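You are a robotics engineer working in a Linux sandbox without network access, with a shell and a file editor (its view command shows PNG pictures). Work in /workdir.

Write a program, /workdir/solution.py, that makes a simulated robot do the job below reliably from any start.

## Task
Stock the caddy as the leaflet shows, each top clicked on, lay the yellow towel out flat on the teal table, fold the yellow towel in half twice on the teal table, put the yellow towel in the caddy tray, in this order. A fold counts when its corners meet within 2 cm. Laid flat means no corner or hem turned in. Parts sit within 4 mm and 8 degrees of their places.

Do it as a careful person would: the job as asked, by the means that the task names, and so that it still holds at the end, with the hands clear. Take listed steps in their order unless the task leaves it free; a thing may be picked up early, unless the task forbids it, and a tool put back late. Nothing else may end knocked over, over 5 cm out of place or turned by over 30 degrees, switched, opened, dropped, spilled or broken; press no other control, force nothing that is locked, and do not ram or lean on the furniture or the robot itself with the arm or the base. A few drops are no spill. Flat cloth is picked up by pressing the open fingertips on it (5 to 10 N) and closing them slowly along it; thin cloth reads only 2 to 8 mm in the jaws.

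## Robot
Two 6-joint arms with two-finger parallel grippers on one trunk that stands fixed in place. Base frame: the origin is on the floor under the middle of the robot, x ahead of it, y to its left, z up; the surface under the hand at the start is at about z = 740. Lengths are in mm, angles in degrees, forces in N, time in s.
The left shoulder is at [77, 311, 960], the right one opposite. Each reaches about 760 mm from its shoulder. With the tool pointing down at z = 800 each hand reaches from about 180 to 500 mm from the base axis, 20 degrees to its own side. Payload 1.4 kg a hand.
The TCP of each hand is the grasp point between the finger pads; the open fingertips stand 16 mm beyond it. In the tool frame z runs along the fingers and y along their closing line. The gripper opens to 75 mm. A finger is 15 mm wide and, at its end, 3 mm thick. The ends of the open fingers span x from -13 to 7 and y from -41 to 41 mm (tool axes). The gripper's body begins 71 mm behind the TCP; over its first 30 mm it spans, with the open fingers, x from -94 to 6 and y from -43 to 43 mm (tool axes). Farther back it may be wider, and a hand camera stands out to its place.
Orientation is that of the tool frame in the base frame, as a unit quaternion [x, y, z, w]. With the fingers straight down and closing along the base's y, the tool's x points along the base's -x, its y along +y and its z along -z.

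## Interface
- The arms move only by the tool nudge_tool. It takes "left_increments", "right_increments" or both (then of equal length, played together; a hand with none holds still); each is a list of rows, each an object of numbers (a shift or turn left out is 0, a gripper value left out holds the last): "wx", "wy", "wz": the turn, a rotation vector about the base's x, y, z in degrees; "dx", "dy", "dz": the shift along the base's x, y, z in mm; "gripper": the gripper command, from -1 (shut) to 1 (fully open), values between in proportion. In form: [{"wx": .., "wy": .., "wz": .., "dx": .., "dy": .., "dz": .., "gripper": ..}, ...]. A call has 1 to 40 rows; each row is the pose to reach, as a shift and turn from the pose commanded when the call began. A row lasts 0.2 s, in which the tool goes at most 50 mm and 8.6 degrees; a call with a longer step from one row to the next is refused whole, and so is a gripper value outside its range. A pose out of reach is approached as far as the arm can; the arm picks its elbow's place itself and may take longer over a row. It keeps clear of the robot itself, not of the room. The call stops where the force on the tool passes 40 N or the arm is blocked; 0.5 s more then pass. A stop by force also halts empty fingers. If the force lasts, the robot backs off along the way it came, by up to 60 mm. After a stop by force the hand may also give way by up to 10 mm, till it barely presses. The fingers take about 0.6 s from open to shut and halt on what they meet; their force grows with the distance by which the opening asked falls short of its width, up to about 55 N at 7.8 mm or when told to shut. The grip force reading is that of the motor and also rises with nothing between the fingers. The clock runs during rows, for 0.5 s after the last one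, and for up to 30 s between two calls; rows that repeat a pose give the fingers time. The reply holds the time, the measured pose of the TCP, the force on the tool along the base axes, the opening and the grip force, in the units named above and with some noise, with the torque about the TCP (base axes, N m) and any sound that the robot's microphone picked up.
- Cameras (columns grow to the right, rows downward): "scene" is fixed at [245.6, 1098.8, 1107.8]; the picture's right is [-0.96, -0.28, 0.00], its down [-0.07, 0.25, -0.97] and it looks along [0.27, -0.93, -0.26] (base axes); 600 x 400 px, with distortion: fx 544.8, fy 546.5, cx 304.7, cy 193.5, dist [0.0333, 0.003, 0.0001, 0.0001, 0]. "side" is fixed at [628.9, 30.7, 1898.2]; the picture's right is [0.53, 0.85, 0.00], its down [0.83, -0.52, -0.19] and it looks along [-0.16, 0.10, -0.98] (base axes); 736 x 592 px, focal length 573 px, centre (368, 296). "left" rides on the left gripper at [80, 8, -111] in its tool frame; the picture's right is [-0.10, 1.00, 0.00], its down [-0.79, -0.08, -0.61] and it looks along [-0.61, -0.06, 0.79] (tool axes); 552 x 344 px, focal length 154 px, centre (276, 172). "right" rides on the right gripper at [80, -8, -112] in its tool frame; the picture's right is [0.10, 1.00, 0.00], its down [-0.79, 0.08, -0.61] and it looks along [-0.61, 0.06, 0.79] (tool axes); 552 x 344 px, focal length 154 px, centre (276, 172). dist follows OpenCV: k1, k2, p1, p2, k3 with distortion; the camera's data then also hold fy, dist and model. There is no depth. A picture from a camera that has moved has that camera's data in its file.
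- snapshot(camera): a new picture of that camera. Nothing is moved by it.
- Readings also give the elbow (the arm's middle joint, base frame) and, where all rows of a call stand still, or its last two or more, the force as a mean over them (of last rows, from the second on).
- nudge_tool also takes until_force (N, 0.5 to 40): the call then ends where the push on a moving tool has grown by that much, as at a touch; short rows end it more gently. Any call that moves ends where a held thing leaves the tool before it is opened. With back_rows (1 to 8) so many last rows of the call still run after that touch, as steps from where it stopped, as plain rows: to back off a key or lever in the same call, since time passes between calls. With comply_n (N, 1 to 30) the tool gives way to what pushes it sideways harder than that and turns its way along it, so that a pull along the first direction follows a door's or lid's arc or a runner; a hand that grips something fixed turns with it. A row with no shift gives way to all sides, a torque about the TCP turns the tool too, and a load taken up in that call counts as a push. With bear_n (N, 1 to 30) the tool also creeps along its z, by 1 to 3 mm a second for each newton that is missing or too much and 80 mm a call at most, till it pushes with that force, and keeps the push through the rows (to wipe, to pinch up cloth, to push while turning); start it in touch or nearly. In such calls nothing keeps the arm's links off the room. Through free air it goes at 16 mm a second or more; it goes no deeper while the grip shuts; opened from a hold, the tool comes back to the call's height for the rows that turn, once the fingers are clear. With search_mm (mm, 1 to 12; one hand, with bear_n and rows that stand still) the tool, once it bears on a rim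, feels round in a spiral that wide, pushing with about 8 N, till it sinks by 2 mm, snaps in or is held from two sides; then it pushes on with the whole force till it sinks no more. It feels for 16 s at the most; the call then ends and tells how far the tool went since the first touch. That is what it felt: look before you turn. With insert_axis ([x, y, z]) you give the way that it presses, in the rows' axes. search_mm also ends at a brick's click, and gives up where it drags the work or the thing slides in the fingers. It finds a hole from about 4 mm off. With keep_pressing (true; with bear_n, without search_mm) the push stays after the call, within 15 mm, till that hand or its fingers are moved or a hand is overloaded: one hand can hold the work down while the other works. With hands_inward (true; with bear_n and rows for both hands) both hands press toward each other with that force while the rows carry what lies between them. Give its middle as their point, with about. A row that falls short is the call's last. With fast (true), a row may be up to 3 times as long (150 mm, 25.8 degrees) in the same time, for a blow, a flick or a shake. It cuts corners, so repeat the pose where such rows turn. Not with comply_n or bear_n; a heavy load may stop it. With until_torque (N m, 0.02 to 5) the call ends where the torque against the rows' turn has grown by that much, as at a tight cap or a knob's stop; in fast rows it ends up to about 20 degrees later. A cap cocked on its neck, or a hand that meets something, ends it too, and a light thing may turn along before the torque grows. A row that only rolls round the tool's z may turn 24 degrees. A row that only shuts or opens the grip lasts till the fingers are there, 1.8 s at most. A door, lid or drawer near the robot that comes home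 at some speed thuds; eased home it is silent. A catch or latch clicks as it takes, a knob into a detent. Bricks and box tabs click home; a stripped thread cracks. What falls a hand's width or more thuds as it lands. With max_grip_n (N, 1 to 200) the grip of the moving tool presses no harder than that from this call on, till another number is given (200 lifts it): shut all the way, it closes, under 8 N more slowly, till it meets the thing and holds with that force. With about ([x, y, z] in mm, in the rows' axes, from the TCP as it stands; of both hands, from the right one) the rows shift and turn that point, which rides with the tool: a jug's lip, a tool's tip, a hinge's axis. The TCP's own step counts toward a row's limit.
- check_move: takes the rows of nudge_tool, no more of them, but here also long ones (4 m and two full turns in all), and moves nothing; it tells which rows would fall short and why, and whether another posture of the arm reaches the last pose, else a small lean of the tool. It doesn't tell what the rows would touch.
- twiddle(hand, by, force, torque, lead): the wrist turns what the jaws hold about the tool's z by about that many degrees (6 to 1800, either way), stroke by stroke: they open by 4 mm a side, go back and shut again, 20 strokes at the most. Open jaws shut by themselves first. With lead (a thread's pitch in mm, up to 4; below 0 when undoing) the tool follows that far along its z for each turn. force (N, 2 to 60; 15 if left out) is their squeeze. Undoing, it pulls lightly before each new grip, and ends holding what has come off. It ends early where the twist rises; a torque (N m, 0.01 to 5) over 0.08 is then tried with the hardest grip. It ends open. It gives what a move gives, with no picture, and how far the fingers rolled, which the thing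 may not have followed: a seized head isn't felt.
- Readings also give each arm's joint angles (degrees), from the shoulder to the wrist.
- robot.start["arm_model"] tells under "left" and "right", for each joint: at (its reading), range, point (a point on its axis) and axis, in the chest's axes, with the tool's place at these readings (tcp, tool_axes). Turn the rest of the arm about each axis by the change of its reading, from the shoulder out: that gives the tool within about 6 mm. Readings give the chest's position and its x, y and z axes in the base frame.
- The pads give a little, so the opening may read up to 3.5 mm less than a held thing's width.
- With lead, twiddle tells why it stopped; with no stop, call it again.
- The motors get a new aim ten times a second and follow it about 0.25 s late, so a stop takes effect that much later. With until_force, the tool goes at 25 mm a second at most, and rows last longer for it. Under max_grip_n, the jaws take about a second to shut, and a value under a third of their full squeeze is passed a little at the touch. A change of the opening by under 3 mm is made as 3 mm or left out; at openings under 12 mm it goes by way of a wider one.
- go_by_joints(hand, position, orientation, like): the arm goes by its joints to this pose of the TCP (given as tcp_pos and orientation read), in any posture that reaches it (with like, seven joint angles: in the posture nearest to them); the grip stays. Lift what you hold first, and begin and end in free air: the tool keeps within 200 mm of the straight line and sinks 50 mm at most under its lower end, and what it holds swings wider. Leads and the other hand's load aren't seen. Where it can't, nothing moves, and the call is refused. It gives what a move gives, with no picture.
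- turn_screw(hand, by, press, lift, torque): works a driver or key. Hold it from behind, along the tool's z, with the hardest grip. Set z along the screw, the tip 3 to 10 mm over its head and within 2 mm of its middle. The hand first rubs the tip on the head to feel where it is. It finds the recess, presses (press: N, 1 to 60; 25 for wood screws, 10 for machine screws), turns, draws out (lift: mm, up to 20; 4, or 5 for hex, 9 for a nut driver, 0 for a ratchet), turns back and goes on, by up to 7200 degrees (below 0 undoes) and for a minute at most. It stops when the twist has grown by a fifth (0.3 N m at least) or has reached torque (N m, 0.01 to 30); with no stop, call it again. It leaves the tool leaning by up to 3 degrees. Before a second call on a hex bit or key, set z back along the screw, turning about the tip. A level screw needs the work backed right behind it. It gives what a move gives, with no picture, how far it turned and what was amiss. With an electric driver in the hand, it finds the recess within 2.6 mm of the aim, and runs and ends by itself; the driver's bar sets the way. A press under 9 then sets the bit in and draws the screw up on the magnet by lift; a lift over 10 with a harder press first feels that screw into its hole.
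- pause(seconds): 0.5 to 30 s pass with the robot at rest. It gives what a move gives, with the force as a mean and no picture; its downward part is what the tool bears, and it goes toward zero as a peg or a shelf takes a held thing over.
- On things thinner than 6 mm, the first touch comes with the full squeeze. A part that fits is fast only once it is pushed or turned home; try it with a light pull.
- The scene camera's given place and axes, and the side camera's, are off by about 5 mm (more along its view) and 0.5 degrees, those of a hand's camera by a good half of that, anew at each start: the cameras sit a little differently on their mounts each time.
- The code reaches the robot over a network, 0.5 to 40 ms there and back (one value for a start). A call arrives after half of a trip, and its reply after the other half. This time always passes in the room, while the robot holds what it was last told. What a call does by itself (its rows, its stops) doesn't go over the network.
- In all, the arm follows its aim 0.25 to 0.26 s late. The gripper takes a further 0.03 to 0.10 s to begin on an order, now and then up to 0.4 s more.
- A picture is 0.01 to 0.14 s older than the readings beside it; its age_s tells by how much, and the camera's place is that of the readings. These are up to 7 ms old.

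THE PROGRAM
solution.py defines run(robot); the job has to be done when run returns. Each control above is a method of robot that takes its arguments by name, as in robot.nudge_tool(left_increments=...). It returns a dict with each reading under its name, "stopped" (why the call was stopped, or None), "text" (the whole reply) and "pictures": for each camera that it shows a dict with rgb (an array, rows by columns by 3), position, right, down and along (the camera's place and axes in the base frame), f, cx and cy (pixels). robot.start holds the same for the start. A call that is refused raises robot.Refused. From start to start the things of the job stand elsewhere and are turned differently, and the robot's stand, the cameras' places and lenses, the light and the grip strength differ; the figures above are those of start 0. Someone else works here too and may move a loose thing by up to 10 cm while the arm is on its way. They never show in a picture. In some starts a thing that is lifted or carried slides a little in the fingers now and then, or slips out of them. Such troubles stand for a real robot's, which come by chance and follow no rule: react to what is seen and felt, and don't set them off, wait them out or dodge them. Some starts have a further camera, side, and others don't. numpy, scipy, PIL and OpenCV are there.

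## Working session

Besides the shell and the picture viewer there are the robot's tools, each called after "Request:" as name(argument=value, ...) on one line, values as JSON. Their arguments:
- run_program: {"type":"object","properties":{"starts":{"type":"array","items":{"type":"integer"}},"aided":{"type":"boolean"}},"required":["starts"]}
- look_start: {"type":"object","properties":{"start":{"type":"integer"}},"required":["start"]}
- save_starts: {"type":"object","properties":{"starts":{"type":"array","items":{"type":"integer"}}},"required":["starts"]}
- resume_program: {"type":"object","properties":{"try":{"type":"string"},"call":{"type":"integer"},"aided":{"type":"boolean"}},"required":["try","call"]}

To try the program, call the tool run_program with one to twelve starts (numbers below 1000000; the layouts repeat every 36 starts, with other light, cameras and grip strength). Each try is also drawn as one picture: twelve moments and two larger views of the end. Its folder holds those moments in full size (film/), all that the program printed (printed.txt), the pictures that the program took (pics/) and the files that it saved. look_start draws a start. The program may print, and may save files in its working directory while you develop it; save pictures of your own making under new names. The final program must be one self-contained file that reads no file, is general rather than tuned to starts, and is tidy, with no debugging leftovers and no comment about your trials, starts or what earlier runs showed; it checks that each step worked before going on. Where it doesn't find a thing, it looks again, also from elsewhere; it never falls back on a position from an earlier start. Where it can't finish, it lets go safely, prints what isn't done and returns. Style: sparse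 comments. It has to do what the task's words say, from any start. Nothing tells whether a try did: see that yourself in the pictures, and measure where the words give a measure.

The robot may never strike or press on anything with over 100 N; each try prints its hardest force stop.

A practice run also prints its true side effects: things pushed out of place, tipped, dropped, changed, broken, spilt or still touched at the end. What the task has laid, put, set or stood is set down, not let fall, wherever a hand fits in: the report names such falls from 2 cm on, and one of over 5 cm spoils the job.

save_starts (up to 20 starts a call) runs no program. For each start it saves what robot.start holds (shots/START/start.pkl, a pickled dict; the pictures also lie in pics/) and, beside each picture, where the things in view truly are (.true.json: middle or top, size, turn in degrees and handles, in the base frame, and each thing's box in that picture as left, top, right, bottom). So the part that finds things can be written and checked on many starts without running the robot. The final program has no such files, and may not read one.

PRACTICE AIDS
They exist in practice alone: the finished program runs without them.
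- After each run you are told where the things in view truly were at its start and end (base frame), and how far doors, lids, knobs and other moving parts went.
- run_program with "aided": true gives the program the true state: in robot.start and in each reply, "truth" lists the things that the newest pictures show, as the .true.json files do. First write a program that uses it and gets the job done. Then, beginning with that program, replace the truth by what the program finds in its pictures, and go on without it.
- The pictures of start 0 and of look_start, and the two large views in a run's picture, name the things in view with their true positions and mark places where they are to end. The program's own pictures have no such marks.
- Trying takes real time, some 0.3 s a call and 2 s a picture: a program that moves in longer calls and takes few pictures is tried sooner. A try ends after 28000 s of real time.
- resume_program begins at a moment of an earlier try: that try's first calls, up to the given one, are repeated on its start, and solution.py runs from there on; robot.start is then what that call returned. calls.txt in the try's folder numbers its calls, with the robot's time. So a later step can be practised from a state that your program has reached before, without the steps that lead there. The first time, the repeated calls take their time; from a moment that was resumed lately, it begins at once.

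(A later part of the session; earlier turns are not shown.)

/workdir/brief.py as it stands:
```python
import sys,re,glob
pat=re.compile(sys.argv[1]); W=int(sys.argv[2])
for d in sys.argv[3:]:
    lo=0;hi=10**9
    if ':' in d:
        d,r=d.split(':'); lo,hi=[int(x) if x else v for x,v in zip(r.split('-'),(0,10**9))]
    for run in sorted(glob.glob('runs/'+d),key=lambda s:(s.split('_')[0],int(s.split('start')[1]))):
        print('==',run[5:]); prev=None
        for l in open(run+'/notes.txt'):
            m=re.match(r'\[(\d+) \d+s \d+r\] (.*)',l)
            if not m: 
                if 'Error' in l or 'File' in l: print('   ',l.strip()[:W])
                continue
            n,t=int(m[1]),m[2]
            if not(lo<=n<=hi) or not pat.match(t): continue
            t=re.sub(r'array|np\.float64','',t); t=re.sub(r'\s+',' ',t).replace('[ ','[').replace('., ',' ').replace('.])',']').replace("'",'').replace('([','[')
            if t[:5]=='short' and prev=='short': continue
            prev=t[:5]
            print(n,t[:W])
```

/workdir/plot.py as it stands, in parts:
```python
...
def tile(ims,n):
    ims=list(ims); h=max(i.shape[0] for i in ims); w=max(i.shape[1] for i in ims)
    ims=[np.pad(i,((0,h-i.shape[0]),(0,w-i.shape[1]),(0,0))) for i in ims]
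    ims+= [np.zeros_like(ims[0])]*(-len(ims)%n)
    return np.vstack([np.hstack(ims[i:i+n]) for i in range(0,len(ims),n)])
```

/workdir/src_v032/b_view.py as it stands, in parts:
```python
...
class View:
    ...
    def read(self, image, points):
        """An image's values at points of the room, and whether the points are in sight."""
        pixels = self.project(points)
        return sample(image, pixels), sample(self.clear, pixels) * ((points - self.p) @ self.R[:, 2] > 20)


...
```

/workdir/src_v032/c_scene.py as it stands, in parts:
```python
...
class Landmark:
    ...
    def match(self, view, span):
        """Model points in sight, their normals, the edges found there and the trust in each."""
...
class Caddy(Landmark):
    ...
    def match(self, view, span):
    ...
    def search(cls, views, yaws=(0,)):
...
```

```bash
cd /workdir; python3 fs.py '033*'; python3 brief.py 'lay over|flat\?|fold plans|ABANDON|stopped' 150 '033*' | cut -c1-150 | head -130
```

```text
033_73        half L  10   4 R   2   9 | aside L  10   3 R   4   8 | qu    9   5,   4  19,   1  10 z25 S 19 | end    3  17,  -1  27, -13  15 z25 S 27 |
033_74        half L   9   1 R  10   6 | aside L   9   1 R  10   7 | qu    9   2,   6  10,  -3   1 z25 S 12 | end   10   4,   6  13,  -5   4 z31 S 15 |
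033_76        half L -18   0 R -15  13 | aside L -16  -2 R -16   8 | qu  -16  -1, -14   2,  -4  -6 z21 S 16 | end  -17  12, -19  13, -12   3 z29 S 23 |
033_77        half L  19   7 R  -3   9 | aside L  19   7 R  -5   7 | qu   20   8,   6  18,   9  15 z22 S 21 | end   11  13,  -1  21,  -5  21 z20 S 21 |
033_79        half L  17   2 R  -6  13 | aside L  18   0 R  -9   9 | qu   10   5,   2   8,   7   6 z25 S 11 | end   12   9,   8  11,  13   9 z29 S 15 |
033_80        half L   8   1 R   1  10 | aside L  10   1 R   0  10 | qu   10   3,  10   3,   5  -6 z26 S 10 | end    9   8,   8  10,  -5   4 z28 S 14 |
033_85        half L   8  -6 R   7   4 | aside L   8  -6 R   7   2 | qu    9  -6,   7  13,   0   1 z27 S 19 | end   -6   3,  -7  24, -23   8 z26 S 25 |
033_87       
033_94       
033_99        half L   0  -3 R  10   9 | aside L  -1  -3 R   7   3 | qu   -1  -3,   6   3,  -4  -9 z28 S 15 | end   -3   9,   3  11,  -9  -1 z34 S 16 |
033_100      
033_141       half L  10   3 R   3  11 | aside L  10   2 R   3   5 | qu    8   2,   8   2,  -1  -7 z23 S 12 | end    7   9,   6  11,  -3   1 z27 S 13 |
half 9 median [9. 1. 2. 9.] std [10.  4.  8.  3.]
aside 9 median [10.  1.  3.  7.] std [10.  4.  8.  3.]
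qu 9 median [9. 2. 6. 8. 0. 1.] std [9. 4. 7. 6. 5. 8.]
end 9 median [ 7.  9.  3. 13. -5.  4.] std [9. 4. 8. 6. 9. 7.]
== 033_start73
163 flat? [180.9 212.2 188.2 129.4] stray 31.36 area 0.28 [80. 107.4 100.7 144.9]
194 flat? [0. 0. 0. 0.] stray inf area 0.48 None
217 flat? [289.3 325.9 334.4 330.8] stray 24.45 area 0.92 [92. 56.5 90.8 94.3]
239 flat? [331.8 330.7 329.8 334. ] stray 6.28 area 0.99 [93.9 88.9 92.4 85.2]
239 fold plans -0.11 True [119.8 117.2]
251 lay over [16. 16.] hem [2.4 2.2] crease [12.7 2.5] lack [30.3 9.5]
254 lay over [-9.8 8. ] hem [7.3 2. ] crease [-9.7 2.8] lack [-4.8 9.6]
257 lay over [-5.7 -0.2] hem [8.8 0.6] crease [-9.6 2.1] lack [-1.5 5.3]
264 flat? [168.6 331.7 151. 345.8] stray 18.85 area 0.51 [89.2 89.3 90.1 3.4]
276 flat? [166.1 328.5 151. 346.2] stray 19.79 area 0.51 [90.5 91.7 84.5 120.2]
290 flat? [180.8 147.1 172.9 165.9] stray 7.84 area 0.26 [92.5 92.3 107.1 110.9]
== 033_start74
193 flat? [147.1 255.5 181.3 125.1] stray 46.19 area 0.32 [118.4 44.7 91.1 100.5]
204 flat? [0. 0. 0. 0.] stray inf area 0.65 None
229 flat? [336. 336.7 289.7 298.2] stray 18.61 area 0.88 [90.6 88.7 93.6 84.9]
255 flat? [329.1 332.8 326.5 326.8] stray 4.99 area 0.99 [94.9 88.4 90.8 87.2]
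255 fold plans 2.47 True [55.6 67.2]
269 lay over [16. 16.] hem [-0.1 0.1] crease [8.3 8.7] lack [16.3 17.6]
272 lay over [2.1 1. ] hem [2.5 1.2] crease [-3.7 2.1] lack [-2.4 6.6]
275 lay over [4.2 -4.6] hem [4.8 2.4] crease [-2.8 -1.5] lack [4.1 1.8]
282 flat? [167.9 331.2 156.8 341.6] stray 12.89 area 0.52 [91.4 89.7 99.5 120.8]
294 flat? [163.8 326. 156.7 342.2] stray 14.70 area 0.52 [90.7 91.3 108.8 119.2]
308 flat? [178.7 152.5 175.7 157.9] stray 11.16 area 0.26 [89.3 100.8 113.8 99.9]
== 033_start76
193 flat? [184.5 272.8 186.3 167. ] stray 42.07 area 0.38 [92.1 57.6 95.3 118.2]
226 flat? [0. 0. 0. 0.] stray inf area 0.49 None
249 flat? [332.1 321.7 331.1 333.6] stray 6.96 area 1.00 [89.7 93.3 94.2 98.7]
249 fold plans 1.67 True [18.5 27.2]
260 lay over [16. 16.] hem [-0.6 -2.1] crease [-12.4 -6.2] lack [-25.9 -16.5]
267 flat? [172.3 332.5 176.1 333.3] stray 10.20 area 0.52 [91. 92.3 87.2 97.7]
279 flat? [172.3 331. 170. 320.3] stray 13.50 area 0.51 [117.5 92.3 89.9 82.4]
293 flat? [167.6 164.6 171.8 173.9] stray 8.50 area 0.27 [106.1 93.3 88.4 71.5]
== 033_start77
175 flat? [83. 181.3 228. 245.3] stray 30.10 area 0.32 [128.4 86.9 102.8 51.8]
209 flat? [0. 0. 0. 0.] stray inf area 0.50 None
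233 flat? [332.2 328.3 330.4 335.1] stray 5.75 area 0.99 [94.1 91. 84.9 83.4]
233 fold plans -0.69 True [63.6 57.7]
246 lay over [16. 16.] hem [4.1 -3.7] crease [9.9 10.1] lack [28. 12.8]
249 lay over [-7.8 5.1] hem [7.5 -1.5] crease [-12. 10.7] lack [-9.1 18.5]
252 lay over [-0.1 -10.6] hem [16.1 2. ] crease [-6.7 -0.2] lack [18.6 3.5]
259 flat? [161.9 329.4 175.9 325.6] stray 8.34 area 0.52 [92.3 95.9 89.9 107.6]
271 flat? [166.1 326.3 178.6 325.6] stray 18.75 area 0.52 [89.7 90.6 92.9 119.3]
285 flat? [175.6 150. 173.9 166.4] stray 6.99 area 0.26 [88.8 90.9 99.3 105.3]
== 033_start79
128 stopped: stopped in row 5 (left hand): the held thing left the tool; the commanded pose is now the measured one
183 flat? [199.8 221.8 187.9 145.4] stray 29.43 area 0.32 [94.6 101.4 96.7 105.2]
217 flat? [297.2 52.9 290.3 467.6] stray 22.48 area 0.50 [72.2 99.6 124.5 76.9]
239 flat? [328.9 331. 334.5 335.8] stray 4.21 area 1.00 [90.3 96. 85.5 88.9]
239 fold plans 0.42 True [65.2 73.3]
251 lay over [16. 16.] hem [3.2 0.9] crease [8.6 2.6] lack [23.6 6.9]
254 lay over [-4. 10.1] hem [5.6 1.6] crease [-7.3 2.9] lack [-3.5 8.8]
257 lay over [-1.1 2.6] hem [6.2 2.9] crease [-5.9 -2.2] lack [0.6 1.6]
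264 flat? [167.2 340.4 171.7 328.6] stray 11.99 area 0.52 [92.4 93.7 91. 114.7]
276 flat? [164.1 327.8 175.2 325.4] stray 22.37 area 0.52 [95.9 99.3 93.1 132.4]
290 flat? [174.5 157.5 171.7 158.7] stray 6.92 area 0.26 [92. 95.1 98.8 102.6]
== 033_start80
216 flat? [244.3 200.7 186. 154.5] stray 46.06 area 0.36 [95.5 94.8 86.2 119.5]
258 flat? [300. 41.1 292.4 466.8] stray 14.81 area 0.48 [78.1 127. 138.3 52.6]
289 flat? [330.8 330.6 332.7 334.4] stray 6.49 area 0.99 [93.2 86.7 88.7 90.6]
289 fold plans 0.74 True [14.8 21. ]
301 lay over [16. 16.] hem [4.5 -0. ] crease [-0.3 7.1] lack [8.4 14.1]
304 lay over [8.8 4. ] hem [nan 3.8] crease [-6.6 -3.2] lack [-4.2 1.3]
321 flat? [162.8 340.4 169.4 328.1] stray 5.53 area 0.51 [87.7 92. 79.6 105.1]
336 flat? [161.4 331.7 169.6 331.1] stray 6.29 area 0.51 [90.7 92.6 93.8 91.5]
360 flat? [173.6 165.3 169.7 166.9] stray 5.19 area 0.26 [93.8 100.7 88.4 99.9]
== 033_start85
202 flat? [150.2 256.1 193.7 148.6] stray 62.80 area 0.35 [91.6 112.5 93. 119.8]
242 flat? [471.8 321.5 376. 121.1] stray 69.18 area 0.57 [111.2 72.5 103.6 117. ]
265 flat? [328.6 325.6 293.1 344.9] stray 37.87 area 0.99 [99.1 85.8 88.3 85. ]
288 flat? [329.9 326.8 328.4 331.8] stray 6.53 area 0.99 [98.7 90.5 94.2 90.9]
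288 fold plans 0.21 True [111.3 111. ]
300 lay over [16. 16.] hem [-7.1 -4. ] crease [13. 0.9] lack [12. -6.3]
303 lay over [5.8 21.4] hem [-4.5 -2.1] crease [5.7 1.1] lack [2.3 -2. ]
310 flat? [167.6 331.4 169.3 328.4] stray 5.01 area 0.52 [95.7 87.9 91.8 92.3]
325 flat? [161.1 329.4 169.3 328.7] stray 9.12 area 0.52 [101.9 94.7 85.1 103.8]
338 flat? [181.6 141. 176.7 172.8] stray 11.73 area 0.27 [88.3 94.1 104.3 106.1]
== 033_start87
220 flat? [146.5 252.1 192. 150. ] stray 57.09 area 0.31 [75.1 71.2 89.4 109.9]
260 flat? [0. 0. 0. 0.] stray inf area 0.49 None
275 flat? [0. 0. 0. 0.] stray inf area 0.50 None
318 flat? [168.9 194.8 309. 180.4] stray 68.95 area 0.38 [59.5 103.6 102. 89. ]
333 flat? [159.1 232.5 279.4 201.8] stray 67.83 area 0.38 [69.4 108.5 89.6 83.9]
366 flat? [173.5 245.7 309.7 132.4] stray 46.39 area 0.38 [96.2 101.2 51.5 89. ]
380 flat? [164.6 246.5 320. 154.5] stray 47.51 area 0.40 [95.8 106.9 51. 96.2]
408 flat? [125.3 199.5 321.5 278.6] stray 13.09 area 0.43 [127.5 125.9 87.6 64.7]
434 flat? [329.2 319.9 336.6 331.8] stray 7.39 area 0.99 [94.7 96.9 92.4 94.1]
434 fold plans -1.11 True [124.6 125.9]
447 lay over [16. 16.] hem [-1.4 -2.6] crease [15.7 13.4] lack [28.5 21.6]
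450 lay over [-8.3 -2.3] hem [0.5 -0.1] crease [1.6 3.1] lack [4.2 6. ]
453 lay over [-11.8 -7.4] hem [2.5 1.9] crease [-0.8 0.4] lack [3.4 4.8]
== 033_start94
152 stopped: stopped in row 10 (left hand): the held thing left the tool; the commanded pose is now the measured one
== 033_start99
195 flat? [182.1 225.3 201.8 129. ] stray 33.75 area 0.30 [91.5 111.3 89.9 107.4]
208 flat? [0. 0. 0. 0.] stray inf area 0.56 None
225 flat? [0. 0. 0. 0.] stray inf area 0.54 None
236 stopped: stopped in row 9 (right hand): the held thing left the tool; the commanded pose is now the measured one
239 ABANDON [(left, 4.9), (right, 0.0)]
249 flat? [330.1 182.8 170.9 292.2] stray 28.23 area 0.54 [92.4 94.5 115.1 122. ]
279 flat? [322.5 332.1 165.6 367.4] stray 12.94 area 0.73 [84. 92.9 90.3 118.9]
303 flat? [335.4 325.1 333.7 335.7] stray 6.63 area 1.00 [93.5 91.9 88.8 94. ]
303 fold plans -0.86 True [21.1 14.6]
316 lay over [16. 16.] hem [-1.6 -8.2] crease [-4.7 9.8] lack [-12.5 3.2]
323 flat? [170.6 340.1 167.9 332.3] stray 5.35 area 0.51 [92. 86.5 87.9 96.8]
335 flat? [161.8 334.4 167.6 330.5] stray 7.03 area 0.50 [99.7 88.8 89.2 93.4]
349 flat? [180.2 158.9 163.8 164. ] stray 12.03 area 0.26 [87.7 98.9 120. 94.8]
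== 033_start100
== 033_start141
203 flat? [241.4 177.7 137.1 142.7] stray 51.44 area 0.28 [66. 87.1 118.7 94.4]
237 flat? [47.5 311.7 337.4 418.5] stray 25.81 area 0.52 [137.1 97.5 93.1 78.2]
251 flat? [39.5 310.4 334.5 413.2] stray 20.09 area 0.52 [146.8 88.1 94.9 82.1]
280 flat? [330.3 323. 328.7 334.6] stray 5.21 area 0.99 [94.2 90.8 103.7 92.2]
280 fold plans -5.69 True [51.7 16.7]
292 lay over [16. 16.] hem [7.5 -1.8] crease [-9.6 7.3] lack [-4.2 11. ]
295 lay over [19.6 6.6] hem [11.1 0.8] crease [-11.3 1.8] lack [-0.4 5.2]
305 flat? [168.3 333.5 145.9 345.4] stray 22.01 area 0.51 [92.8 86.6 95.6 17.9]
320 flat? [165.1 330.7 171.6 332.5] stray 6.86 area 0.51 [95. 88.4 86.2 87.4]
334 flat? [174. 169.2 174.7 169.5] stray 4.25 area 0.27 [89. 98.6 85.6 96.3]
```

```bash
cd /workdir; python3 brief.py '.' 170 '033_start94:135-' | head -70;  python3 brief.py '.' 170 '033_start100:135-' | head -40
```

```text
== 033_start94
135 push 10 [-2.1 0.7 -7.2] [2.8 -2.8 5.3] 
136 push 14 [-2.9 1.3 -8.3] [-1. -0.2 10. ] 
137 push 18 [-3.9 1.4 -9.1] [1. -1.4 13.6] 
138 push 22 [-4. 1.4 -10.7] [1.4 -1.5 17. ] snap
142 placed grip 0.96 [0.9 0.7] true-est [-1. 0.6 0. ] tilt 0
142 checkpoint tin
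142 direct tin [(35.8), (24.9), (27.4), (29.4), (38.3)]
144 look tin 0.87 [-0.3 -0.2] true-est [-0.6 0.6 0. ] tilt 0
146 look tin 0.71 [0.1 -0.3] true-est [-1. 0.7 0. ] tilt 0
149 shut tin 50.70 [-0.4 -1.6 2.1]
150 held 0.69 [5.8 -0.8 39. ] true-est [0.2 1. 0. ] tilt 0
152 stopped: stopped in row 10 (left hand): the held thing left the tool; the commanded pose is now the measured one
152 LOST tin 0.00
== 033_start100
135 shut tin 50.40 [-1.5 1.5 -3.8]
136 held 0.98 [10.3 -0.2 32.6] true-est [-1.6 2.2 0. ] tilt 0
139 caddy support 31 31
139 aim [-0.1 2.9 -36.8] true-est [-2.1 1.9 0.2] tilt 1
141 aim [0.1 1.5 -24.3] true-est [-0.8 1.4 -0.3] tilt 0
143 aim [-2.5 0.3 -22.4] true-est [-1.4 1.3 0.6] tilt 1
145 aim [0.6 -0.6 -18.2] true-est [-1.3 1.4 -0.2] tilt 0
146 peck (0, 0) [1.3 -0.1 -0.6] depth 13.70 [0.2 0. 0.1]
149 placed tin 0.81 [0. 0.2] true-est [-0.6 0.6 0. ] tilt 0
149 checkpoint lid
149 direct lid []
149 relay lid left [657.2 66. ] [441.4 115. ] 43.00
152 look lid 0.00 [0. 0.] true-est [84.6 38.1 -0.5] tilt 0
152 checkpoint lid
152 direct lid []
```

```bash
cd /workdir; cat > t62.py <<'EOF'
import re,glob,sys,numpy as np
np.set_printoptions(precision=0,suppress=True,linewidth=220)
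def pts(t): return np.array([[float(x) for x in m.split()] for m in re.findall(r'\((-?\d+ -?\d+ -?\d+)\)',t)])
def arr(t,k): return np.array([float(x) for x in re.search(k+r' \[([^\]]*)\]',t)[1].split()])
for pat in sys.argv[1:]:
  for run in sorted(glob.glob('runs/'+pat),key=lambda s:int(s.split('start')[1])):
    L=[re.match(r'\[(\d+) \d+s \d+r\] (.*)',l) for l in open(run+'/notes.txt')]; L=[(int(m[1]),m[2]) for m in L if m]
    for i,(n,t) in enumerate(L):
        if not t.startswith('fold plans'): continue
        b=[pts(x) for _,x in L[:i] if x.startswith('shape')][-1]
        near=np.argsort(b[:,0])[:2]; far=np.argsort(b[:,0])[2:]
        near=near[np.argsort(-b[near,1])]; far=far[np.argsort(-b[far,1])]
        print(run[5:])
        for _,x in L[i+1:]:
            if x.startswith('take '): print('   ',re.sub(r'\s+',' ',x)[:140])
            if x.startswith('lay over'): cur=x
            if x.startswith('laid over') or x.startswith('shape'):
                c=pts(x)
                s=''
                for k in (0,1):
                    s+=' %s low %-12s top %-16s'%('LR'[k],(c-b)[near[k],:2],c[far[k]]-[*c[near[k],:2],0])
                    if x[0]=='l': s+='sh %3.0f hem %3.0f cr %3.0f lack %3.0f |'%(arr(cur,'over')[k],arr(cur,'hem')[k],arr(cur,'crease')[k],arr(cur,'lack')[k])
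                    else: s+=' '*31+'|'
                print('  ',s)
            if x.startswith('over '): print('    ',re.sub(r'\s+|array',' ',x.split(')] ')[0]))
            if x.startswith('shape'): break
EOF
python3 t62.py '033*'; cat t60.py
```

```text
033_start73
    take left yaw -29 tilt 25 al 0.97 bite 29.00 [601.1 81.4] moved [-1.7 -2.3] angle 92 true 0 at [-3.8 0.2 3. ]
    take right yaw 31 tilt 25 al 0.97 bite 29.00 [ 600.5 -249.4] moved [-1.9 1. ] angle 89 true 1 at [-2.1 2.7 7. ]
    L low [ 0. -3.]    top [37. -6. 12.]   sh  16 hem   2 cr  13 lack  30 | R low [-1.  3.]    top [43. 21. 19.]   sh  16 hem   2 cr   2 lack  10 |
    L low [-6. -2.]    top [17. -7. 12.]   sh -10 hem   7 cr -10 lack  -5 | R low [ 0. -1.]    top [33. 29. 19.]   sh   8 hem   2 cr   3 lack  10 |
    L low [-9. -2.]    top [23. -6. 12.]   sh  -6 hem   9 cr -10 lack  -2 | R low [ 0. -1.]    top [19. 25. 16.]   sh  -0 hem   1 cr   2 lack   5 |
     over [('left', 3.0,  ([282., 66., 10.])), ('right', 2.7,  ([ 289., -212., 9.])
    L low [-11.   0.]  top [10.  4. 18.]                                  | R low [ 3. -2.]    top [ 2.  9. 13.]                                  |
033_start74
    take left yaw -11 tilt 37 al 0.87 bite 29.00 [579.3 -53.8] moved [ 2.9 -3.5] angle 90 true 3 at [-1.4 1.1 4. ]
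    take right yaw 34 tilt 25 al 0.97 bite 29.00 [ 593.6 -386.3] moved [-0.5 1.3] angle 87 true 2 at [-5.3 0.9 3. ]
    L low [ 1. -2.]    top [ 30. -16.  19.]sh  16 hem  -0 cr   8 lack  16 | R low [0. 0.]      top [41. 16. 11.]   sh  16 hem   0 cr   9 lack  18 |
    L low [-2. -1.]    top [ 20. -17.  16.]sh   2 hem   2 cr  -4 lack  -2 | R low [-1. -1.]    top [27. 19. 11.]   sh   1 hem   1 cr   2 lack   7 |
    L low [-5. -2.]    top [ 24. -16.  18.]sh   4 hem   5 cr  -3 lack   4 | R low [-2. -1.]    top [22. 18. 10.]   sh  -5 hem   2 cr  -2 lack   2 |
     over [('left', 2.4,  ([272., -86., 10.])), ('right', 3.2,  ([ 282., -359., 9.])
    L low [-11.   1.]  top [ 9.  1. 15.]                                  | R low [-4. -2.]    top [10.  6. 20.]                                  |
033_start76
    take left yaw -16 tilt 37 al 0.87 bite 29.00 [647. 90.8] moved [-0.8 2.7] angle 85 true 2 at [-8.9 -2.9 3. ]
    take right yaw 38 tilt 37 al 0.97 bite 29.00 [ 656.3 -230.8] moved [-2. 2.1] angle 92 true 1 at [-4.1 0.2 5. ]
    L low [3. 0.]      top [ 41. -23.  11.]sh  16 hem  -1 cr -12 lack -26 | R low [2. 3.]      top [45. 25. 18.]   sh  16 hem  -2 cr  -6 lack -16 |
     over [('left', 3.2,  ([355., 55., 12.])), ('right', 3.4,  ([ 372., -208., 15.])
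    L low [-22.   7.]  top [-18.   0.   7.]                               | R low [-17.   9.]  top [-15.  13.  15.]                               |
033_start77
    take left yaw -33 tilt 25 al 0.97 bite 29.00 [591.7 99.5] moved [-3.5 -2. ] angle 81 true 2 at [-4.4 -0. 4. ]
    take right yaw 34 tilt 18 al 0.97 bite 29.00 [ 587.7 -228.8] moved [-0.7 1.8] angle 90 true 1 at [-3.2 0.4 9. ]
    L low [-4. -3.]    top [38. -7. 17.]   sh  16 hem   4 cr  10 lack  28 | R low [ 5. -2.]    top [36. 31. 21.]   sh  16 hem  -4 cr  10 lack  13 |
    L low [-16.  -4.]  top [23. -6. 18.]   sh  -8 hem   8 cr -12 lack  -9 | R low [ 2. -1.]    top [26. 27. 19.]   sh   5 hem  -2 cr  11 lack  18 |
    L low [-17.  -5.]  top [33. -4. 17.]   sh  -0 hem  16 cr  -7 lack  19 | R low [-2. -1.]    top [14. 28. 19.]   sh -11 hem   2 cr  -0 lack   4 |
     over [('left', 2.8,  ([277., 91., 9.])), ('right', 2.8,  ([ 268., -192., 8.])
    L low [-21.  -4.]  top [19.  7. 12.]                                  | R low [-1. -2.]    top [-3.  9. 15.]                                  |
033_start79
    take left yaw -28 tilt 31 al 0.97 bite 29.00 [599.4 91.1] moved [-1.5 -1.2] angle 82 true 3 at [-5.3 -1.7 3. ]
    take right yaw 14 tilt 18 al 0.87 bite 29.00 [ 601.8 -240. ] moved [1.1 1.9] angle 93 true 0 at [-3.3 3.2 3. ]
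    L low [-4. -1.]    top [ 46. -10.  14.]sh  16 hem   3 cr   9 lack  24 | R low [-1.  3.]    top [31. 35. 18.]   sh  16 hem   1 cr   3 lack   7 |
    L low [-6. -1.]    top [ 29. -11.  14.]sh  -4 hem   6 cr  -7 lack  -4 | R low [-1.  2.]    top [28. 35. 18.]   sh  10 hem   2 cr   3 lack   9 |
    L low [-7. -1.]    top [ 33. -10.  14.]sh  -1 hem   6 cr  -6 lack   1 | R low [-2.  3.]    top [20. 35. 18.]   sh   3 hem   3 cr  -2 lack   2 |
     over [('left', 2.8,  ([287., 58., 13.])), ('right', 2.8,  ([ 293., -212., 11.])
    L low [-14.  -4.]  top [17.  2. 23.]                                  | R low [-6.  1.]    top [-6. 13. 13.]                                  |
033_start80
    take left yaw -17 tilt 31 al 0.87 bite 29.00 [600. 95.6] moved [-0. 1.4] angle 84 true 2 at [-6.2 -2.2 3. ]
    take right yaw 32 tilt 18 al 0.97 bite 29.00 [ 604.2 -234.9] moved [-0.8 2.6] angle 87 true 1 at [-3.6 3.1 7. ]
    L low [-3. -4.]    top [ 40. -14.  18.]sh  16 hem   4 cr  -0 lack   8 | R low [ 3. -2.]    top [42. 32. 17.]   sh  16 hem  -0 cr   7 lack  14 |
    L low [-9. -7.]    top [ 38. -10.  19.]sh   9 hem nan cr  -7 lack  -4 | R low [-1.  3.]    top [31. 25. 16.]   sh   4 hem   4 cr  -3 lack   1 |
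     over [('left', 2.6,  ([295., 70., 14.])), ('right', 2.6,  ([ 303., -206., 12.])
    L low [-14.  -8.]  top [ 8.  1. 11.]                                  | R low [-3. -2.]    top [ 1. 10. 11.]                                  |
033_start85
    take left yaw -48 tilt 37 al 1.00 bite 29.00 [589.6 -18.9] moved [-2.6 -1. ] angle 90 true 2 at [-0.6 -1.4 9. ]
    take right yaw 16 tilt 18 al 0.87 bite 29.00 [ 590.8 -345.7] moved [-1.5 -0.4] angle 89 true 1 at [-2.9 3.8 3. ]
    L low [9. 1.]      top [ 33. -20.  14.]sh  16 hem  -7 cr  13 lack  12 | R low [5. 5.]      top [32. 15. 11.]   sh  16 hem  -4 cr   1 lack  -6 |
    L low [6. 0.]      top [ 24. -17.  12.]sh   6 hem  -4 cr   6 lack   2 | R low [2. 6.]      top [38. 15. 11.]   sh  21 hem  -2 cr   1 lack  -2 |
     over [('left', 3.5,  ([291., -35., 11.])), ('right', 3.5,  ([ 301., -319., 11.])
    L low [10.  1.]    top [ 8. -6. 12.]                                  | R low [2. 5.]      top [ 7.  4. 21.]                                  |
033_start87
    take left yaw -38 tilt 43 al 0.97 bite 29.00 [606.9 -57.7] moved [-4.4 -1.2] angle 93 true 3 at [-4.7 3. 12. ]
    take right yaw 37 tilt 25 al 0.97 bite 29.00 [ 600.7 -377.5] moved [-1.9 2.5] angle 98 true 0 at [-1.1 1.2 11. ]
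    L low [2. 0.]      top [ 38. -17.  18.]sh  16 hem  -1 cr  16 lack  28 | R low [4. 0.]      top [36. 25. 18.]   sh  16 hem  -3 cr  13 lack  22 |
    L low [0. 0.]      top [ 16. -18.  17.]sh  -8 hem   0 cr   2 lack   4 | R low [1. 1.]      top [19. 24. 18.]   sh  -2 hem  -0 cr   3 lack   6 |
    L low [-3.  0.]    top [ 16. -18.  16.]sh -12 hem   2 cr  -1 lack   3 | R low [-1.  1.]    top [18. 24. 17.]   sh  -7 hem   2 cr   0 lack   5 |
     over [('left', 2.5,  ([283., -78., 9.])), ('right', 1.7,  ([ 289., -357., 9.])
033_start99
    take left yaw -32 tilt 43 al 0.97 bite 29.00 [653.8 51.9] moved [-1.6 -0.7] angle 88 true 3 at [-5.1 -1.2 4. ]
    take right yaw 33 tilt 31 al 0.97 bite 29.00 [ 649. -273.2] moved [-2.1 2.6] angle 89 true 2 at [-2.8 1.5 4. ]
    L low [ 2. -4.]    top [ 44. -17.  13.]sh  16 hem  -2 cr  -5 lack -12 | R low [10.  0.]    top [34. 21. 10.]   sh  16 hem  -8 cr  10 lack   3 |
     over [('left', 3.4,  ([363., 28., 12.])), ('right', 3.4,  ([ 356., -248., 11.])
    L low [-13.  -5.]  top [ 0. -3. 17.]                                  | R low [11. -1.]    top [10.  9. 17.]                                  |
033_start141
    take left yaw -21 tilt 47 al 0.87 bite 29.00 [626.9 -24.9] moved [-1.9 1.9] angle 102 true 3 at [-0.3 -2. 5. ]
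    take right yaw 28 tilt 18 al 0.97 bite 29.00 [ 594.9 -346.3] moved [-2.5 2.5] angle 93 true 0 at [-2.7 2.7 10. ]
    L low [-7.  1.]    top [ 40. -34.  16.]sh  16 hem   8 cr -10 lack  -4 | R low [2. 3.]      top [44. 15. 21.]   sh  16 hem  -2 cr   7 lack  11 |
    L low [-11.   0.]  top [ 46. -32.  17.]sh  20 hem  11 cr -11 lack  -0 | R low [-1.  8.]    top [36. 13. 19.]   sh   7 hem   1 cr   2 lack   5 |
     over [('left', 4.7,  ([337., -11., 13.])), ('right', 2.7,  ([ 302., -283., 11.])
    L low [-24.  -1.]  top [10.  3. 19.]                                  | R low [0. 4.]      top [ 3. 11.  9.]                                  |
import re,glob,cv2,plot,sys
ims=[]; B=sys.argv[1]
for s in map(int,sys.argv[2:]):
    L=open(f'runs/{B}_start{s}/notes.txt').read().splitlines()
    i=[k for k,l in enumerate(L) if "] over [('left" in l][0]; o=int(L[i][1:].split()[0])
    l=[l for l in L[i:] if '] shape' in l][0]; n=int(l[1:].split()[0])
    im=cv2.imread(f'runs/{B}_start{s}/{n:04d}_shape.png'); im=cv2.resize(im[100:300,40:360],None,fx=1.35,fy=1.35,interpolation=cv2.INTER_CUBIC); cv2.putText(im,str(s),(3,14),0,.5,(255,255,255))
    f=lambda k,side:cv2.resize(cv2.imread(f'runs/{B}_start{s}/{k:04d}_over_{side}.png')[70:205,236:316],None,fx=2,fy=2,interpolation=cv2.INTER_CUBIC)
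    ims.append(cv2.hconcat([f(o-1,'right'),im,f(o-2,'left')]))
cv2.imwrite('v/a.png',plot.tile(ims,2))
```

```bash
cd /workdir; python3 brief.py '.' 230 '033_start77:257-290'; python3 brief.py '.' 230 '033_start99:333-350'
```

```text
== 033_start77
259 shape (257 -224 4) (254 -215 15) (262 108 12) (243 101 7) open 0.53 top 24.00 area 0.52 SPREAD 332.04
259 flat? [161.9 329.4 175.9 325.6] stray 8.34 area 0.52 [92.3 95.9 89.9 107.6]
259 folded? 1 [177.6 335.5] fill 0.955
262 agrees [0. 0.]
262 take right yaw 1 tilt 10 al 1.00 bite 44 [364.8 -222.5] moved [-1. -0.1] angle 178 true 0 at [-107. -0.8 4. ]
264 shut [(8.0, [1.1, -6.5, 3.2]), (9.3))]
266 taken [(right, 6.9, [365 -180 12])] (272 -227 3) (265 -219 17) (264 105 12) (244 99 7)
266 aside [326.9 111.9] [68.1 -259.9] 91.78
268 checkpoint pass
271 shape (328 -480 4) (323 -473 15) (314 -148 12) (295 -155 7) open 0.52 top 22.00 area 0.52 SPREAD 332.30
271 flat? [166.1 326.3 178.6 325.6] stray 18.75 area 0.52 [89.7 90.6 92.9 119.3]
271 folded? 1 [179.9 344.8] fill 0.928
271 checkpoint fold again
274 agrees [0. 0.]
274 take right yaw 4 tilt 10 al 1.00 bite 44 [379. -476.2] moved [2. 0.1] angle 178 true 0 at [-53.3 -3.5 4. ]
276 shut [(7.3, [4.9, -3.7, 2.9]), (7.4))]
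278 taken [(right, 6.8, [380 -431 12])] (349 -471 3) (332 -463 34) (312 -151 12) (293 -159 7)
278 bends [110, 116, 113, 110, 101, 87, 83] 25.14 goal [353.7 -132.3] end [356.2 -157.2]
281 over [(right, 6.8, [357 -158 16])] (318 -182 41) (301 -134 20) (312 -145 13) (293 -153 7)
282 checkpoint pass
285 shape (301 -135 22) (298 -132 11) (312 -142 9) (292 -150 7) open 0.27 top 41.00 area 0.26 SPREAD 21.54
285 flat? [175.6 150. 173.9 166.4] stray 6.99 area 0.26 [88.8 90.9 99.3 105.3]
285 folded? 1 [167.8 179.7] fill 0.948
285 folded? 2 [167.8 179.7] fill 0.948
285 checkpoint stow
288 agrees [0. 0.]
288 take left yaw 3 tilt 10 al 1.00 bite 55 [322. -131.2] moved [2.1 3.1] angle 177 true 2 at [-12.3 -13.5 9. ]
290 shut [(8.2, [3.3, -1.5, 6.3]), (6.2))]
== 033_start99
335 shape (327 -150 4) (334 -475 3) (341 -472 16) (326 -153 17) open 0.50 top 19.00 area 0.50 SPREAD 325.08
335 flat? [161.8 334.4 167.6 330.5] stray 7.03 area 0.50 [99.7 88.8 89.2 93.4]
335 folded? 1 [171.8 336.1] fill 0.961
335 checkpoint fold again
338 agrees [0. 0.]
338 take right yaw 1 tilt 10 al 1.00 bite 44 [387.1 -482.4] moved [3.3 3.4] angle 178 true 2 at [-49.3 6.9 16. ]
340 shut [(8.0, [4.6, -2.1, 4. ]), (7.6))]
342 taken [(right, 7.6, [390 -435 12])] (326 -151 4) (354 -469 7) (351 -452 39) (326 -155 17)
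342 bends [108, 112, 109, 107, 98, 83, 80] 25.14 goal [380.6 -146.4] end [381.8 -171.4]
345 over [(right, 7.2, [380 -173 16])] (325 -144 4) (334 -163 45) (337 -152 37) (325 -148 17)
346 checkpoint pass
349 shape (326 -141 4) (322 -150 28) (332 -138 15) (325 -144 15) open 0.26 top 34.00 area 0.26 SPREAD 15.62
349 flat? [180.2 158.9 163.8 164. ] stray 12.03 area 0.26 [87.7 98.9 120. 94.8]
349 folded? 1 [166.9 181. ] fill 0.952
349 folded? 2 [166.9 181. ] fill 0.952
349 checkpoint stow
```

```bash
cd /workdir; cat > t63.py <<'EOF'
import re,glob,cv2,plot,sys
ims=[]; B=sys.argv[1]
for s in map(int,sys.argv[2:]):
    L=open(f'runs/{B}_start{s}/notes.txt').read().splitlines()
    i=[k for k,l in enumerate(L) if "checkpoint fold again" in l][0]
    n=int([l for l in L[:i] if '] shape' in l][-1][1:].split()[0]); m=int([l for l in L[i:] if '] shape' in l][0][1:].split()[0])
    a=cv2.imread(f'runs/{B}_start{s}/{n:04d}_shape.png')[105:295,45:355]; b=cv2.imread(f'runs/{B}_start{s}/{m:04d}_shape.png')[105:295,105:295]
    im=cv2.resize(cv2.hconcat([a,b]),None,fx=1.4,fy=1.4,interpolation=cv2.INTER_CUBIC); cv2.putText(im,str(s),(3,14),0,.5,(255,255,255)); ims.append(im)
cv2.imwrite('v/a.png',plot.tile(ims,2))
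EOF
python3 t63.py 033 73 74 76 77 79 80 85 99
```

```text
(no output)
```

View /workdir/v/a.png

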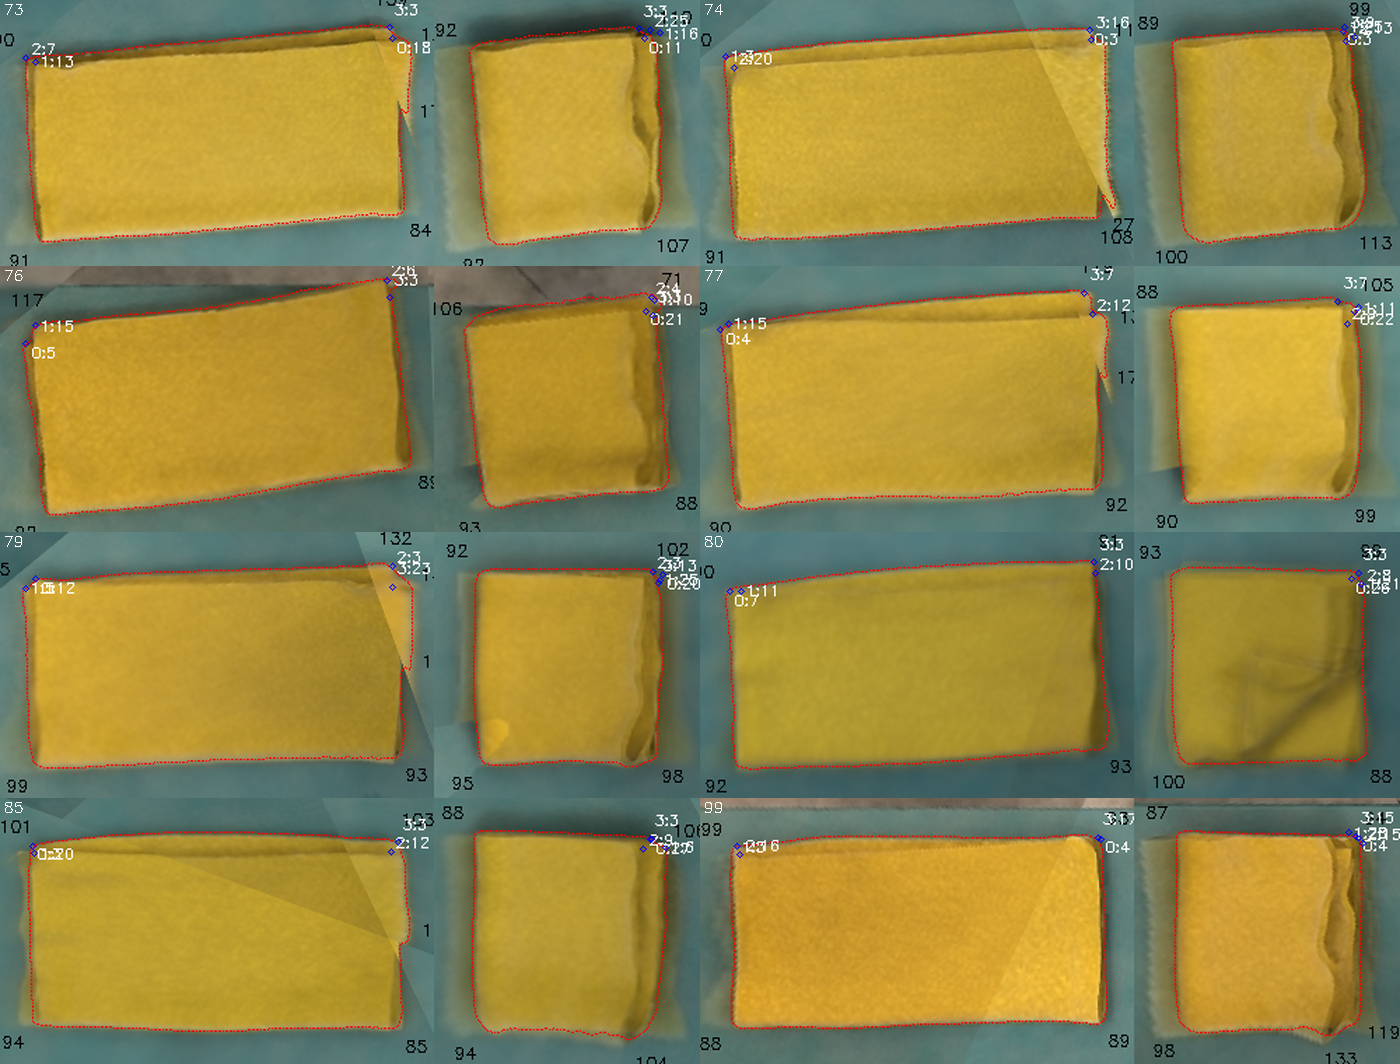

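```bash
cd /workdir; ls runs/033_start94/ runs/033_start94/pics | tail -42 | tr '\n' ' '; cat src/d_parts.py
```

```text
132_right.json 132_right.png 138_left.json 138_left.png 141_left.json 141_left.png 145_left.json 145_left.png 148_left.json 148_left.png 150_left.json 150_left.png 153_left.json 153_left.png 155_left.json 155_left.png 157_left.json 157_left.png 168_left.json 168_left.png 170_left.json 170_left.png 172_left.json 172_left.png 177_left.json 177_left.png 182_left.json 182_left.png 186_right.json 186_right.png 189_left.json 189_left.png 193_right.json 193_right.png 196_left.json 196_left.png 198_right.json 198_right.png 202_left.json 202_left.png 204_left.json 204_left.png 

class Kind:
    """A turned part: its convex pieces as (radius, height) profiles, the shade, radius and height of its top,
    the shade and height of its side, how high over its foot the fingertips end, and where between them it sits."""

    def __init__(self, pieces, top, side, tips, depth):
        self.top, self.side, self.tips, self.depth = top, side, tips, depth
        self.radius = max(r for piece in pieces for r, _ in piece)
        self.height = max(z for piece in pieces for _, z in piece)
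        self.clouds = [rings(piece) for piece in pieces]

    def grasp(self, R):
        """The TCP's place, counted from the foot, for a tool in this attitude."""
        lowest = min((R @ [x, 0, TIP])[2] for x in (-8, 5))
        return np.r_[-(R @ [-1, 0, self.depth])[:2], self.tips - lowest]


KINDS = {
    "bottle": Kind([[(19.9, 0), (19.9, 70), (17, 76.5), (9, 81.5)], [(8, 81.5), (8, 97.3)]],
                   ("white", 17, 80), ("navy", 38), 38, 0),
    "tin": Kind([[(25.6, 0), (25.6, 38.5), (24.8, 39.7)]], ("cream", 23, 39), ("green", 10), 21, 6),
    "applicator": Kind([[(24, 0), (24, 25), (23, 28.3)], [(6.5, 28.3), (6.5, 38)]], ("grey", 22, 29), ("orange", 10), 17, 10),
    "cap": Kind([[(11.3, 0), (11.3, 17.5), (10.3, 19.2)]], ("purple", 11, 16), ("purple", 10), 3, 8),
    "lid": Kind([[(29.3, 0), (29.3, 11), (28.5, 12.2)]], ("green", 29, 11), ("green", 7), 2, 11),
    "grip": Kind([[(12.7, 0), (14.6, 21), (14.6, 24.5), (12.5, 26.6)]], ("black", 14, 20), ("black", 13), 9, 4),
}


def silhouette(view, kind, origin, axes):
    """Points of a part's outline, their outward normals in the picture and their weights."""
    clouds = [cloud @ axes.T + origin for cloud in kind.clouds]
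    hulls = []
    for cloud in clouds:
        pixels = view.project(cloud)
        order = cv2.convexHull(np.float32(pixels), returnPoints=False).ravel()
        along = np.roll(pixels[order], -1, 0) - pixels[order]
        hulls.append((cloud[order], pixels[order], unit(np.c_[along[:, 1], -along[:, 0]]), norm(along, axis=1)))
    pieces = []
    for hull in hulls:
        corners, _, normals, lengths = hull
        counts = np.clip(lengths / 2.5, 1, 15).astype(int)
        edge = np.repeat(np.arange(len(counts)), counts)
        share = np.concatenate([(np.arange(count) + 0.5) / count for count in counts])
        points = corners[edge] + share[:, None] * (np.roll(corners, -1, 0) - corners)[edge]
        outside = view.sees(points)
        for other in hulls:
            if other is not hull:
                outside &= ((view.project(points)[:, None] - other[1]) * other[2]).sum(2).max(1) > 1
        pieces.append((points[outside], normals[edge][outside], np.minimum(lengths / counts / 2.5, 1)[edge][outside]))
    return [np.concatenate(column) for column in zip(*pieces)]


def match_outline(view, points, normals, trust, span):
    found, size = find_edges(view.rgb, view.project(points), normals, span)
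    good = (size > 6) & (sample(view.clear, found + 2 * normals) > 0.9)
    return points, normals, found, trust * good


class Part(Landmark):
    """A part that stands upright, with its foot at a height over the table."""

    def __init__(self, name, xy, foot=0.0):
        super().__init__(xy)
        self.name, self.kind, self.foot = name, KINDS[name], foot

    @property
    def origin(self):
        return at_height(self.pose, self.foot)

    def clouds(self):
        return [cloud + self.origin for cloud in self.kind.clouds]

    def outline(self, view):
        outline = silhouette(view, self.kind, self.origin, np.eye(3))
        shown = outline[0][:, 2] > TABLE + Caddy.BLOCK + 1 if self.foot else slice(None)
        return [column[shown] for column in outline]

    def match(self, view, span):
        points, normals, trust = self.outline(view)
        distance = norm(self.origin - view.p)
        return match_outline(view, points, normals, trust * np.clip((480 - distance) / 300, 0, 0.6), span)

    def refine(self, views, spans=(4, 3, 2, 2)):
        """Fits the place to the outline in the views; returns the share of the outline that is matched."""
        for span in spans:
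            H, g, hits, count = 0.02 * np.eye(2), np.zeros(2), 0, 0
            for view in views:
                match = match_outline(view, *self.outline(view), span)
                miss, weight, gradient, _ = equations(view, *match, 0.35 * span)
                J = gradient[:, :2]
                H, g = H + J.T @ (J * weight[:, None]), g + J.T @ (weight * miss)
                hits, count = np.add((hits, count), support(view, match))
            self.pose[:2] -= np.linalg.solve(H, g)
        self.first = self.pose.copy()
        return hits / max(count, 15)

    def gap(self, points):
        offset = points - self.origin
        return np.maximum(norm(offset[..., :2], axis=-1) - self.kind.radius, offset[..., 2] - self.kind.height)

    @classmethod
    def search(cls, name, views, grid, others):
        """The best place for the part on the grid, outside the other things, or None."""
        kind, distance = KINDS[name], norm(grid.patch(60), axis=2)
        shade, radius, height = kind.top
        top = grid.average(views, lambda view: view.shade(shade), height, 0.05)[0]
        side = grid.average(views, lambda view: view.shade(kind.side[0]), kind.side[1], 0.05, kind.radius)[0]
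        teal = grid.average(views, lambda view: view.teal, 0, 0.05)[0]
        score = (mean_under(top, distance < radius - 1) * (0.5 + mean_under(side, distance < 6))
                 - mean_under(top, (distance > radius + 4) & (distance < radius + 12)) / (1 + (shade != kind.side[0]))
                 - mean_under(teal, distance < kind.radius - 3))
        score *= np.minimum(4 * mean_under(teal, (distance > kind.radius + 4) & (distance < kind.radius + 25)), 1)
        score[np.min([norm(grid.xy - view.model.base[:2], axis=2) for view in views], axis=0) > 760] = 0
        for other in others:
            score[other.gap(grid.points(0)) < kind.radius - 6] = 0
        found = []
        while len(found) < 3 and score.max() > 0.45:
            xy, best = grid.best(score)
            near = sorted(views, key=lambda view: norm(view.p - at_height(xy, 0)))[:8]
            tries = [cls(name, xy + shift) for shift in ((0, 0), (-6, 0), (6, 0), (0, -6), (0, 6))]
            matched, part = max(((part.refine(near), part) for part in tries), key=lambda item: item[0])
            found.append((best * matched * (matched > 0.4), part))
            part.score = (round(best, 2), round(matched, 2), round(grid.best(np.where(norm(grid.xy - xy, axis=2) < 35, 0, score))[1], 2))  #dev
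            part.rival = grid.best(np.where(norm(grid.xy - xy, axis=2) < 35, 0, score))[0]  #dev
            score[(norm(grid.xy - xy, axis=2) < 25) | (score < found[-1][0])] = 0
        best, part = max(found, key=lambda item: item[0], default=(0, None))
        return part if best > 0.28 else None


class Held:
    """A part in the jaws, with its pose in the tool frame and its looks there."""

    def __init__(self, part, view):
        self.name, self.kind, (p, R) = part.name, part.kind, view.tool()
        self.origin, self.axes = (part.origin - p) @ R, R.T.copy()
        self.looks = np.log(blur(view.rgb, 0.7) + 8)

    def pose(self, tool):
        return tool[0] + tool[1] @ self.origin, tool[1] @ self.axes

    def cover(self, view, mask, value, grow=0):
        for cloud in self.kind.clouds:
            paint(mask, view.project_tool(cloud @ self.axes.T + self.origin), value, grow)

    def has_slid(self, view):
        mask, looks, costs = np.zeros_like(view.clear), np.log(blur(view.rgb, 0.7) + 8), []
        self.cover(view, mask, 1)
        rows, columns = np.nonzero(mask * cv2.erode(view.clear, np.ones((13, 1))))
        for shift in range(-12, 13):
            change = looks[np.clip(rows + shift, 0, len(looks) - 1), columns] - self.looks[rows, columns]
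            costs.append(np.minimum(norm(change - np.median(change, axis=0), axis=1), 0.5).mean())
        return min(costs[11:14]) - min(costs) > 0.02 or min(costs) > 0.4

    def fit(self, view, moved):
        """Fits a slide and a turn in the jaws to the outline; returns the share of it that is matched, and the pose."""
        tool, firmness = view.tool(), np.diag(np.array([2.0, 0.6, 8.0, np.radians(3)]) ** -2)
        slide = np.column_stack([np.cross([0, 1, 0], self.axes[:, 2]), [0, 1, 0], self.axes[:, 2]])
        for span in (4, 3, 3, 2, 2, 2):
            swing = turn([0, moved[3], 0])
            origin, axes = swing @ self.origin + slide @ moved[:3], swing @ self.axes
            match = match_outline(view, *silhouette(view, self.kind, tool[0] + tool[1] @ origin, tool[1] @ axes), span)
            miss, weight, gradient, _ = equations(view, *match, 0.35 * span)
            J = np.c_[gradient @ tool[1] @ slide, (gradient * np.cross(tool[1][:, 1], match[0] - tool[0])).sum(1)]
            moved = moved - np.linalg.solve(J.T @ (J * weight[:, None]) + firmness, J.T @ (weight * miss) + firmness @ moved)
        hits, count = support(view, match)
        return hits / max(count, 10) - 0.005 * moved @ firmness @ moved, origin, axes, moved

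    def follow(self, view):
        """Keeps the pose up to date. Returns False where the part has slid and its outline isn't found."""
        if not self.has_slid(view):
            return True
        fits = [self.fit(view, np.array([x, 0, z, 0.0])) for z in (0, -4, -8, -12) for x in (0, -4, 4)]
        matched, self.origin, self.axes, moved = max(fits, key=lambda fit: fit[0])
        note("SLID", self.name, matched, moved * [1, 1, 1, 57.3])  #dev
        self.looks = np.log(blur(view.rgb, 0.7) + 8)
        return matched > 0.55


class Heap:
    """The room that the towel takes up."""

    def __init__(self, outline, height=45.0):
        self.corners = cv2.convexHull(np.float32(outline))[:, 0].astype(float)
        along = unit(np.roll(self.corners, -1, 0) - self.corners)
        self.normals, self.height = np.c_[along[:, 1], -along[:, 0]], height

    def gap(self, points):
        beside = (points[..., :2] @ self.normals.T - (self.corners * self.normals).sum(1)).max(-1)
        return np.maximum(beside, points[..., 2] - TABLE - np.clip(3 - 0.4 * beside, 3, self.height))

    @classmethod
    def search(cls, views):
        grid = Grid((120, -800), (900, 700), 5)
        yellow, seen = grid.average(views, lambda view: view.shade("yellow"), 12, 0.02)
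        count, labels, stats, _ = cv2.connectedComponentsWithStats(np.uint8((yellow > 0.5 * seen) & (seen > 0.3)))
        if count < 2 or stats[1:, 4].max() < 200:
            return None
        return cls(grid.xy[labels == 1 + np.argmax(stats[1:, 4])])


class Leaflet(Landmark):
    """The leaflet's stand, a tent of card; its place is the middle of its front edge."""

    WIDTH, DEPTH, HEIGHT = 420.0, 193.0, 265.0

    def gap(self, points):
        x, y, z = np.moveaxis(self.local(points), -1, 0)
        across, rise = unit(np.array([self.HEIGHT, self.DEPTH / 2]))
        return np.maximum((np.abs(x - self.DEPTH / 2) - self.DEPTH / 2) * across + z * rise, np.abs(y) - self.WIDTH / 2)

    @classmethod
    def search(cls, views):
        grid = Grid((300, -400), (950, 900), 5)
        white, teal = (grid.average(views, lambda view: view.shade(name), 0, 0.05)[0] for name in ("white", "teal"))
        patch, found = grid.patch(280), []
        for yaw in range(-40, 41, 2):
            x, beyond = patch @ heading(yaw), np.abs(patch @ heading(yaw + 90)) - cls.WIDTH / 2
            score = (mean_under(white - teal, (x > 0) & (x < 30) & (beyond < 0))
                     + mean_under(teal - white, (x < 0) & (x > -25) & (beyond < 0))
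                     + 0.3 * mean_under(teal - white, (x > 0) & (x < 60) & (beyond > 0) & (beyond < 25)))
            found.append((*grid.best(score), yaw))
        xy, score, yaw = max(found, key=lambda item: item[1])
        return cls(xy, np.radians(yaw)) if score > 0.6 else None
```

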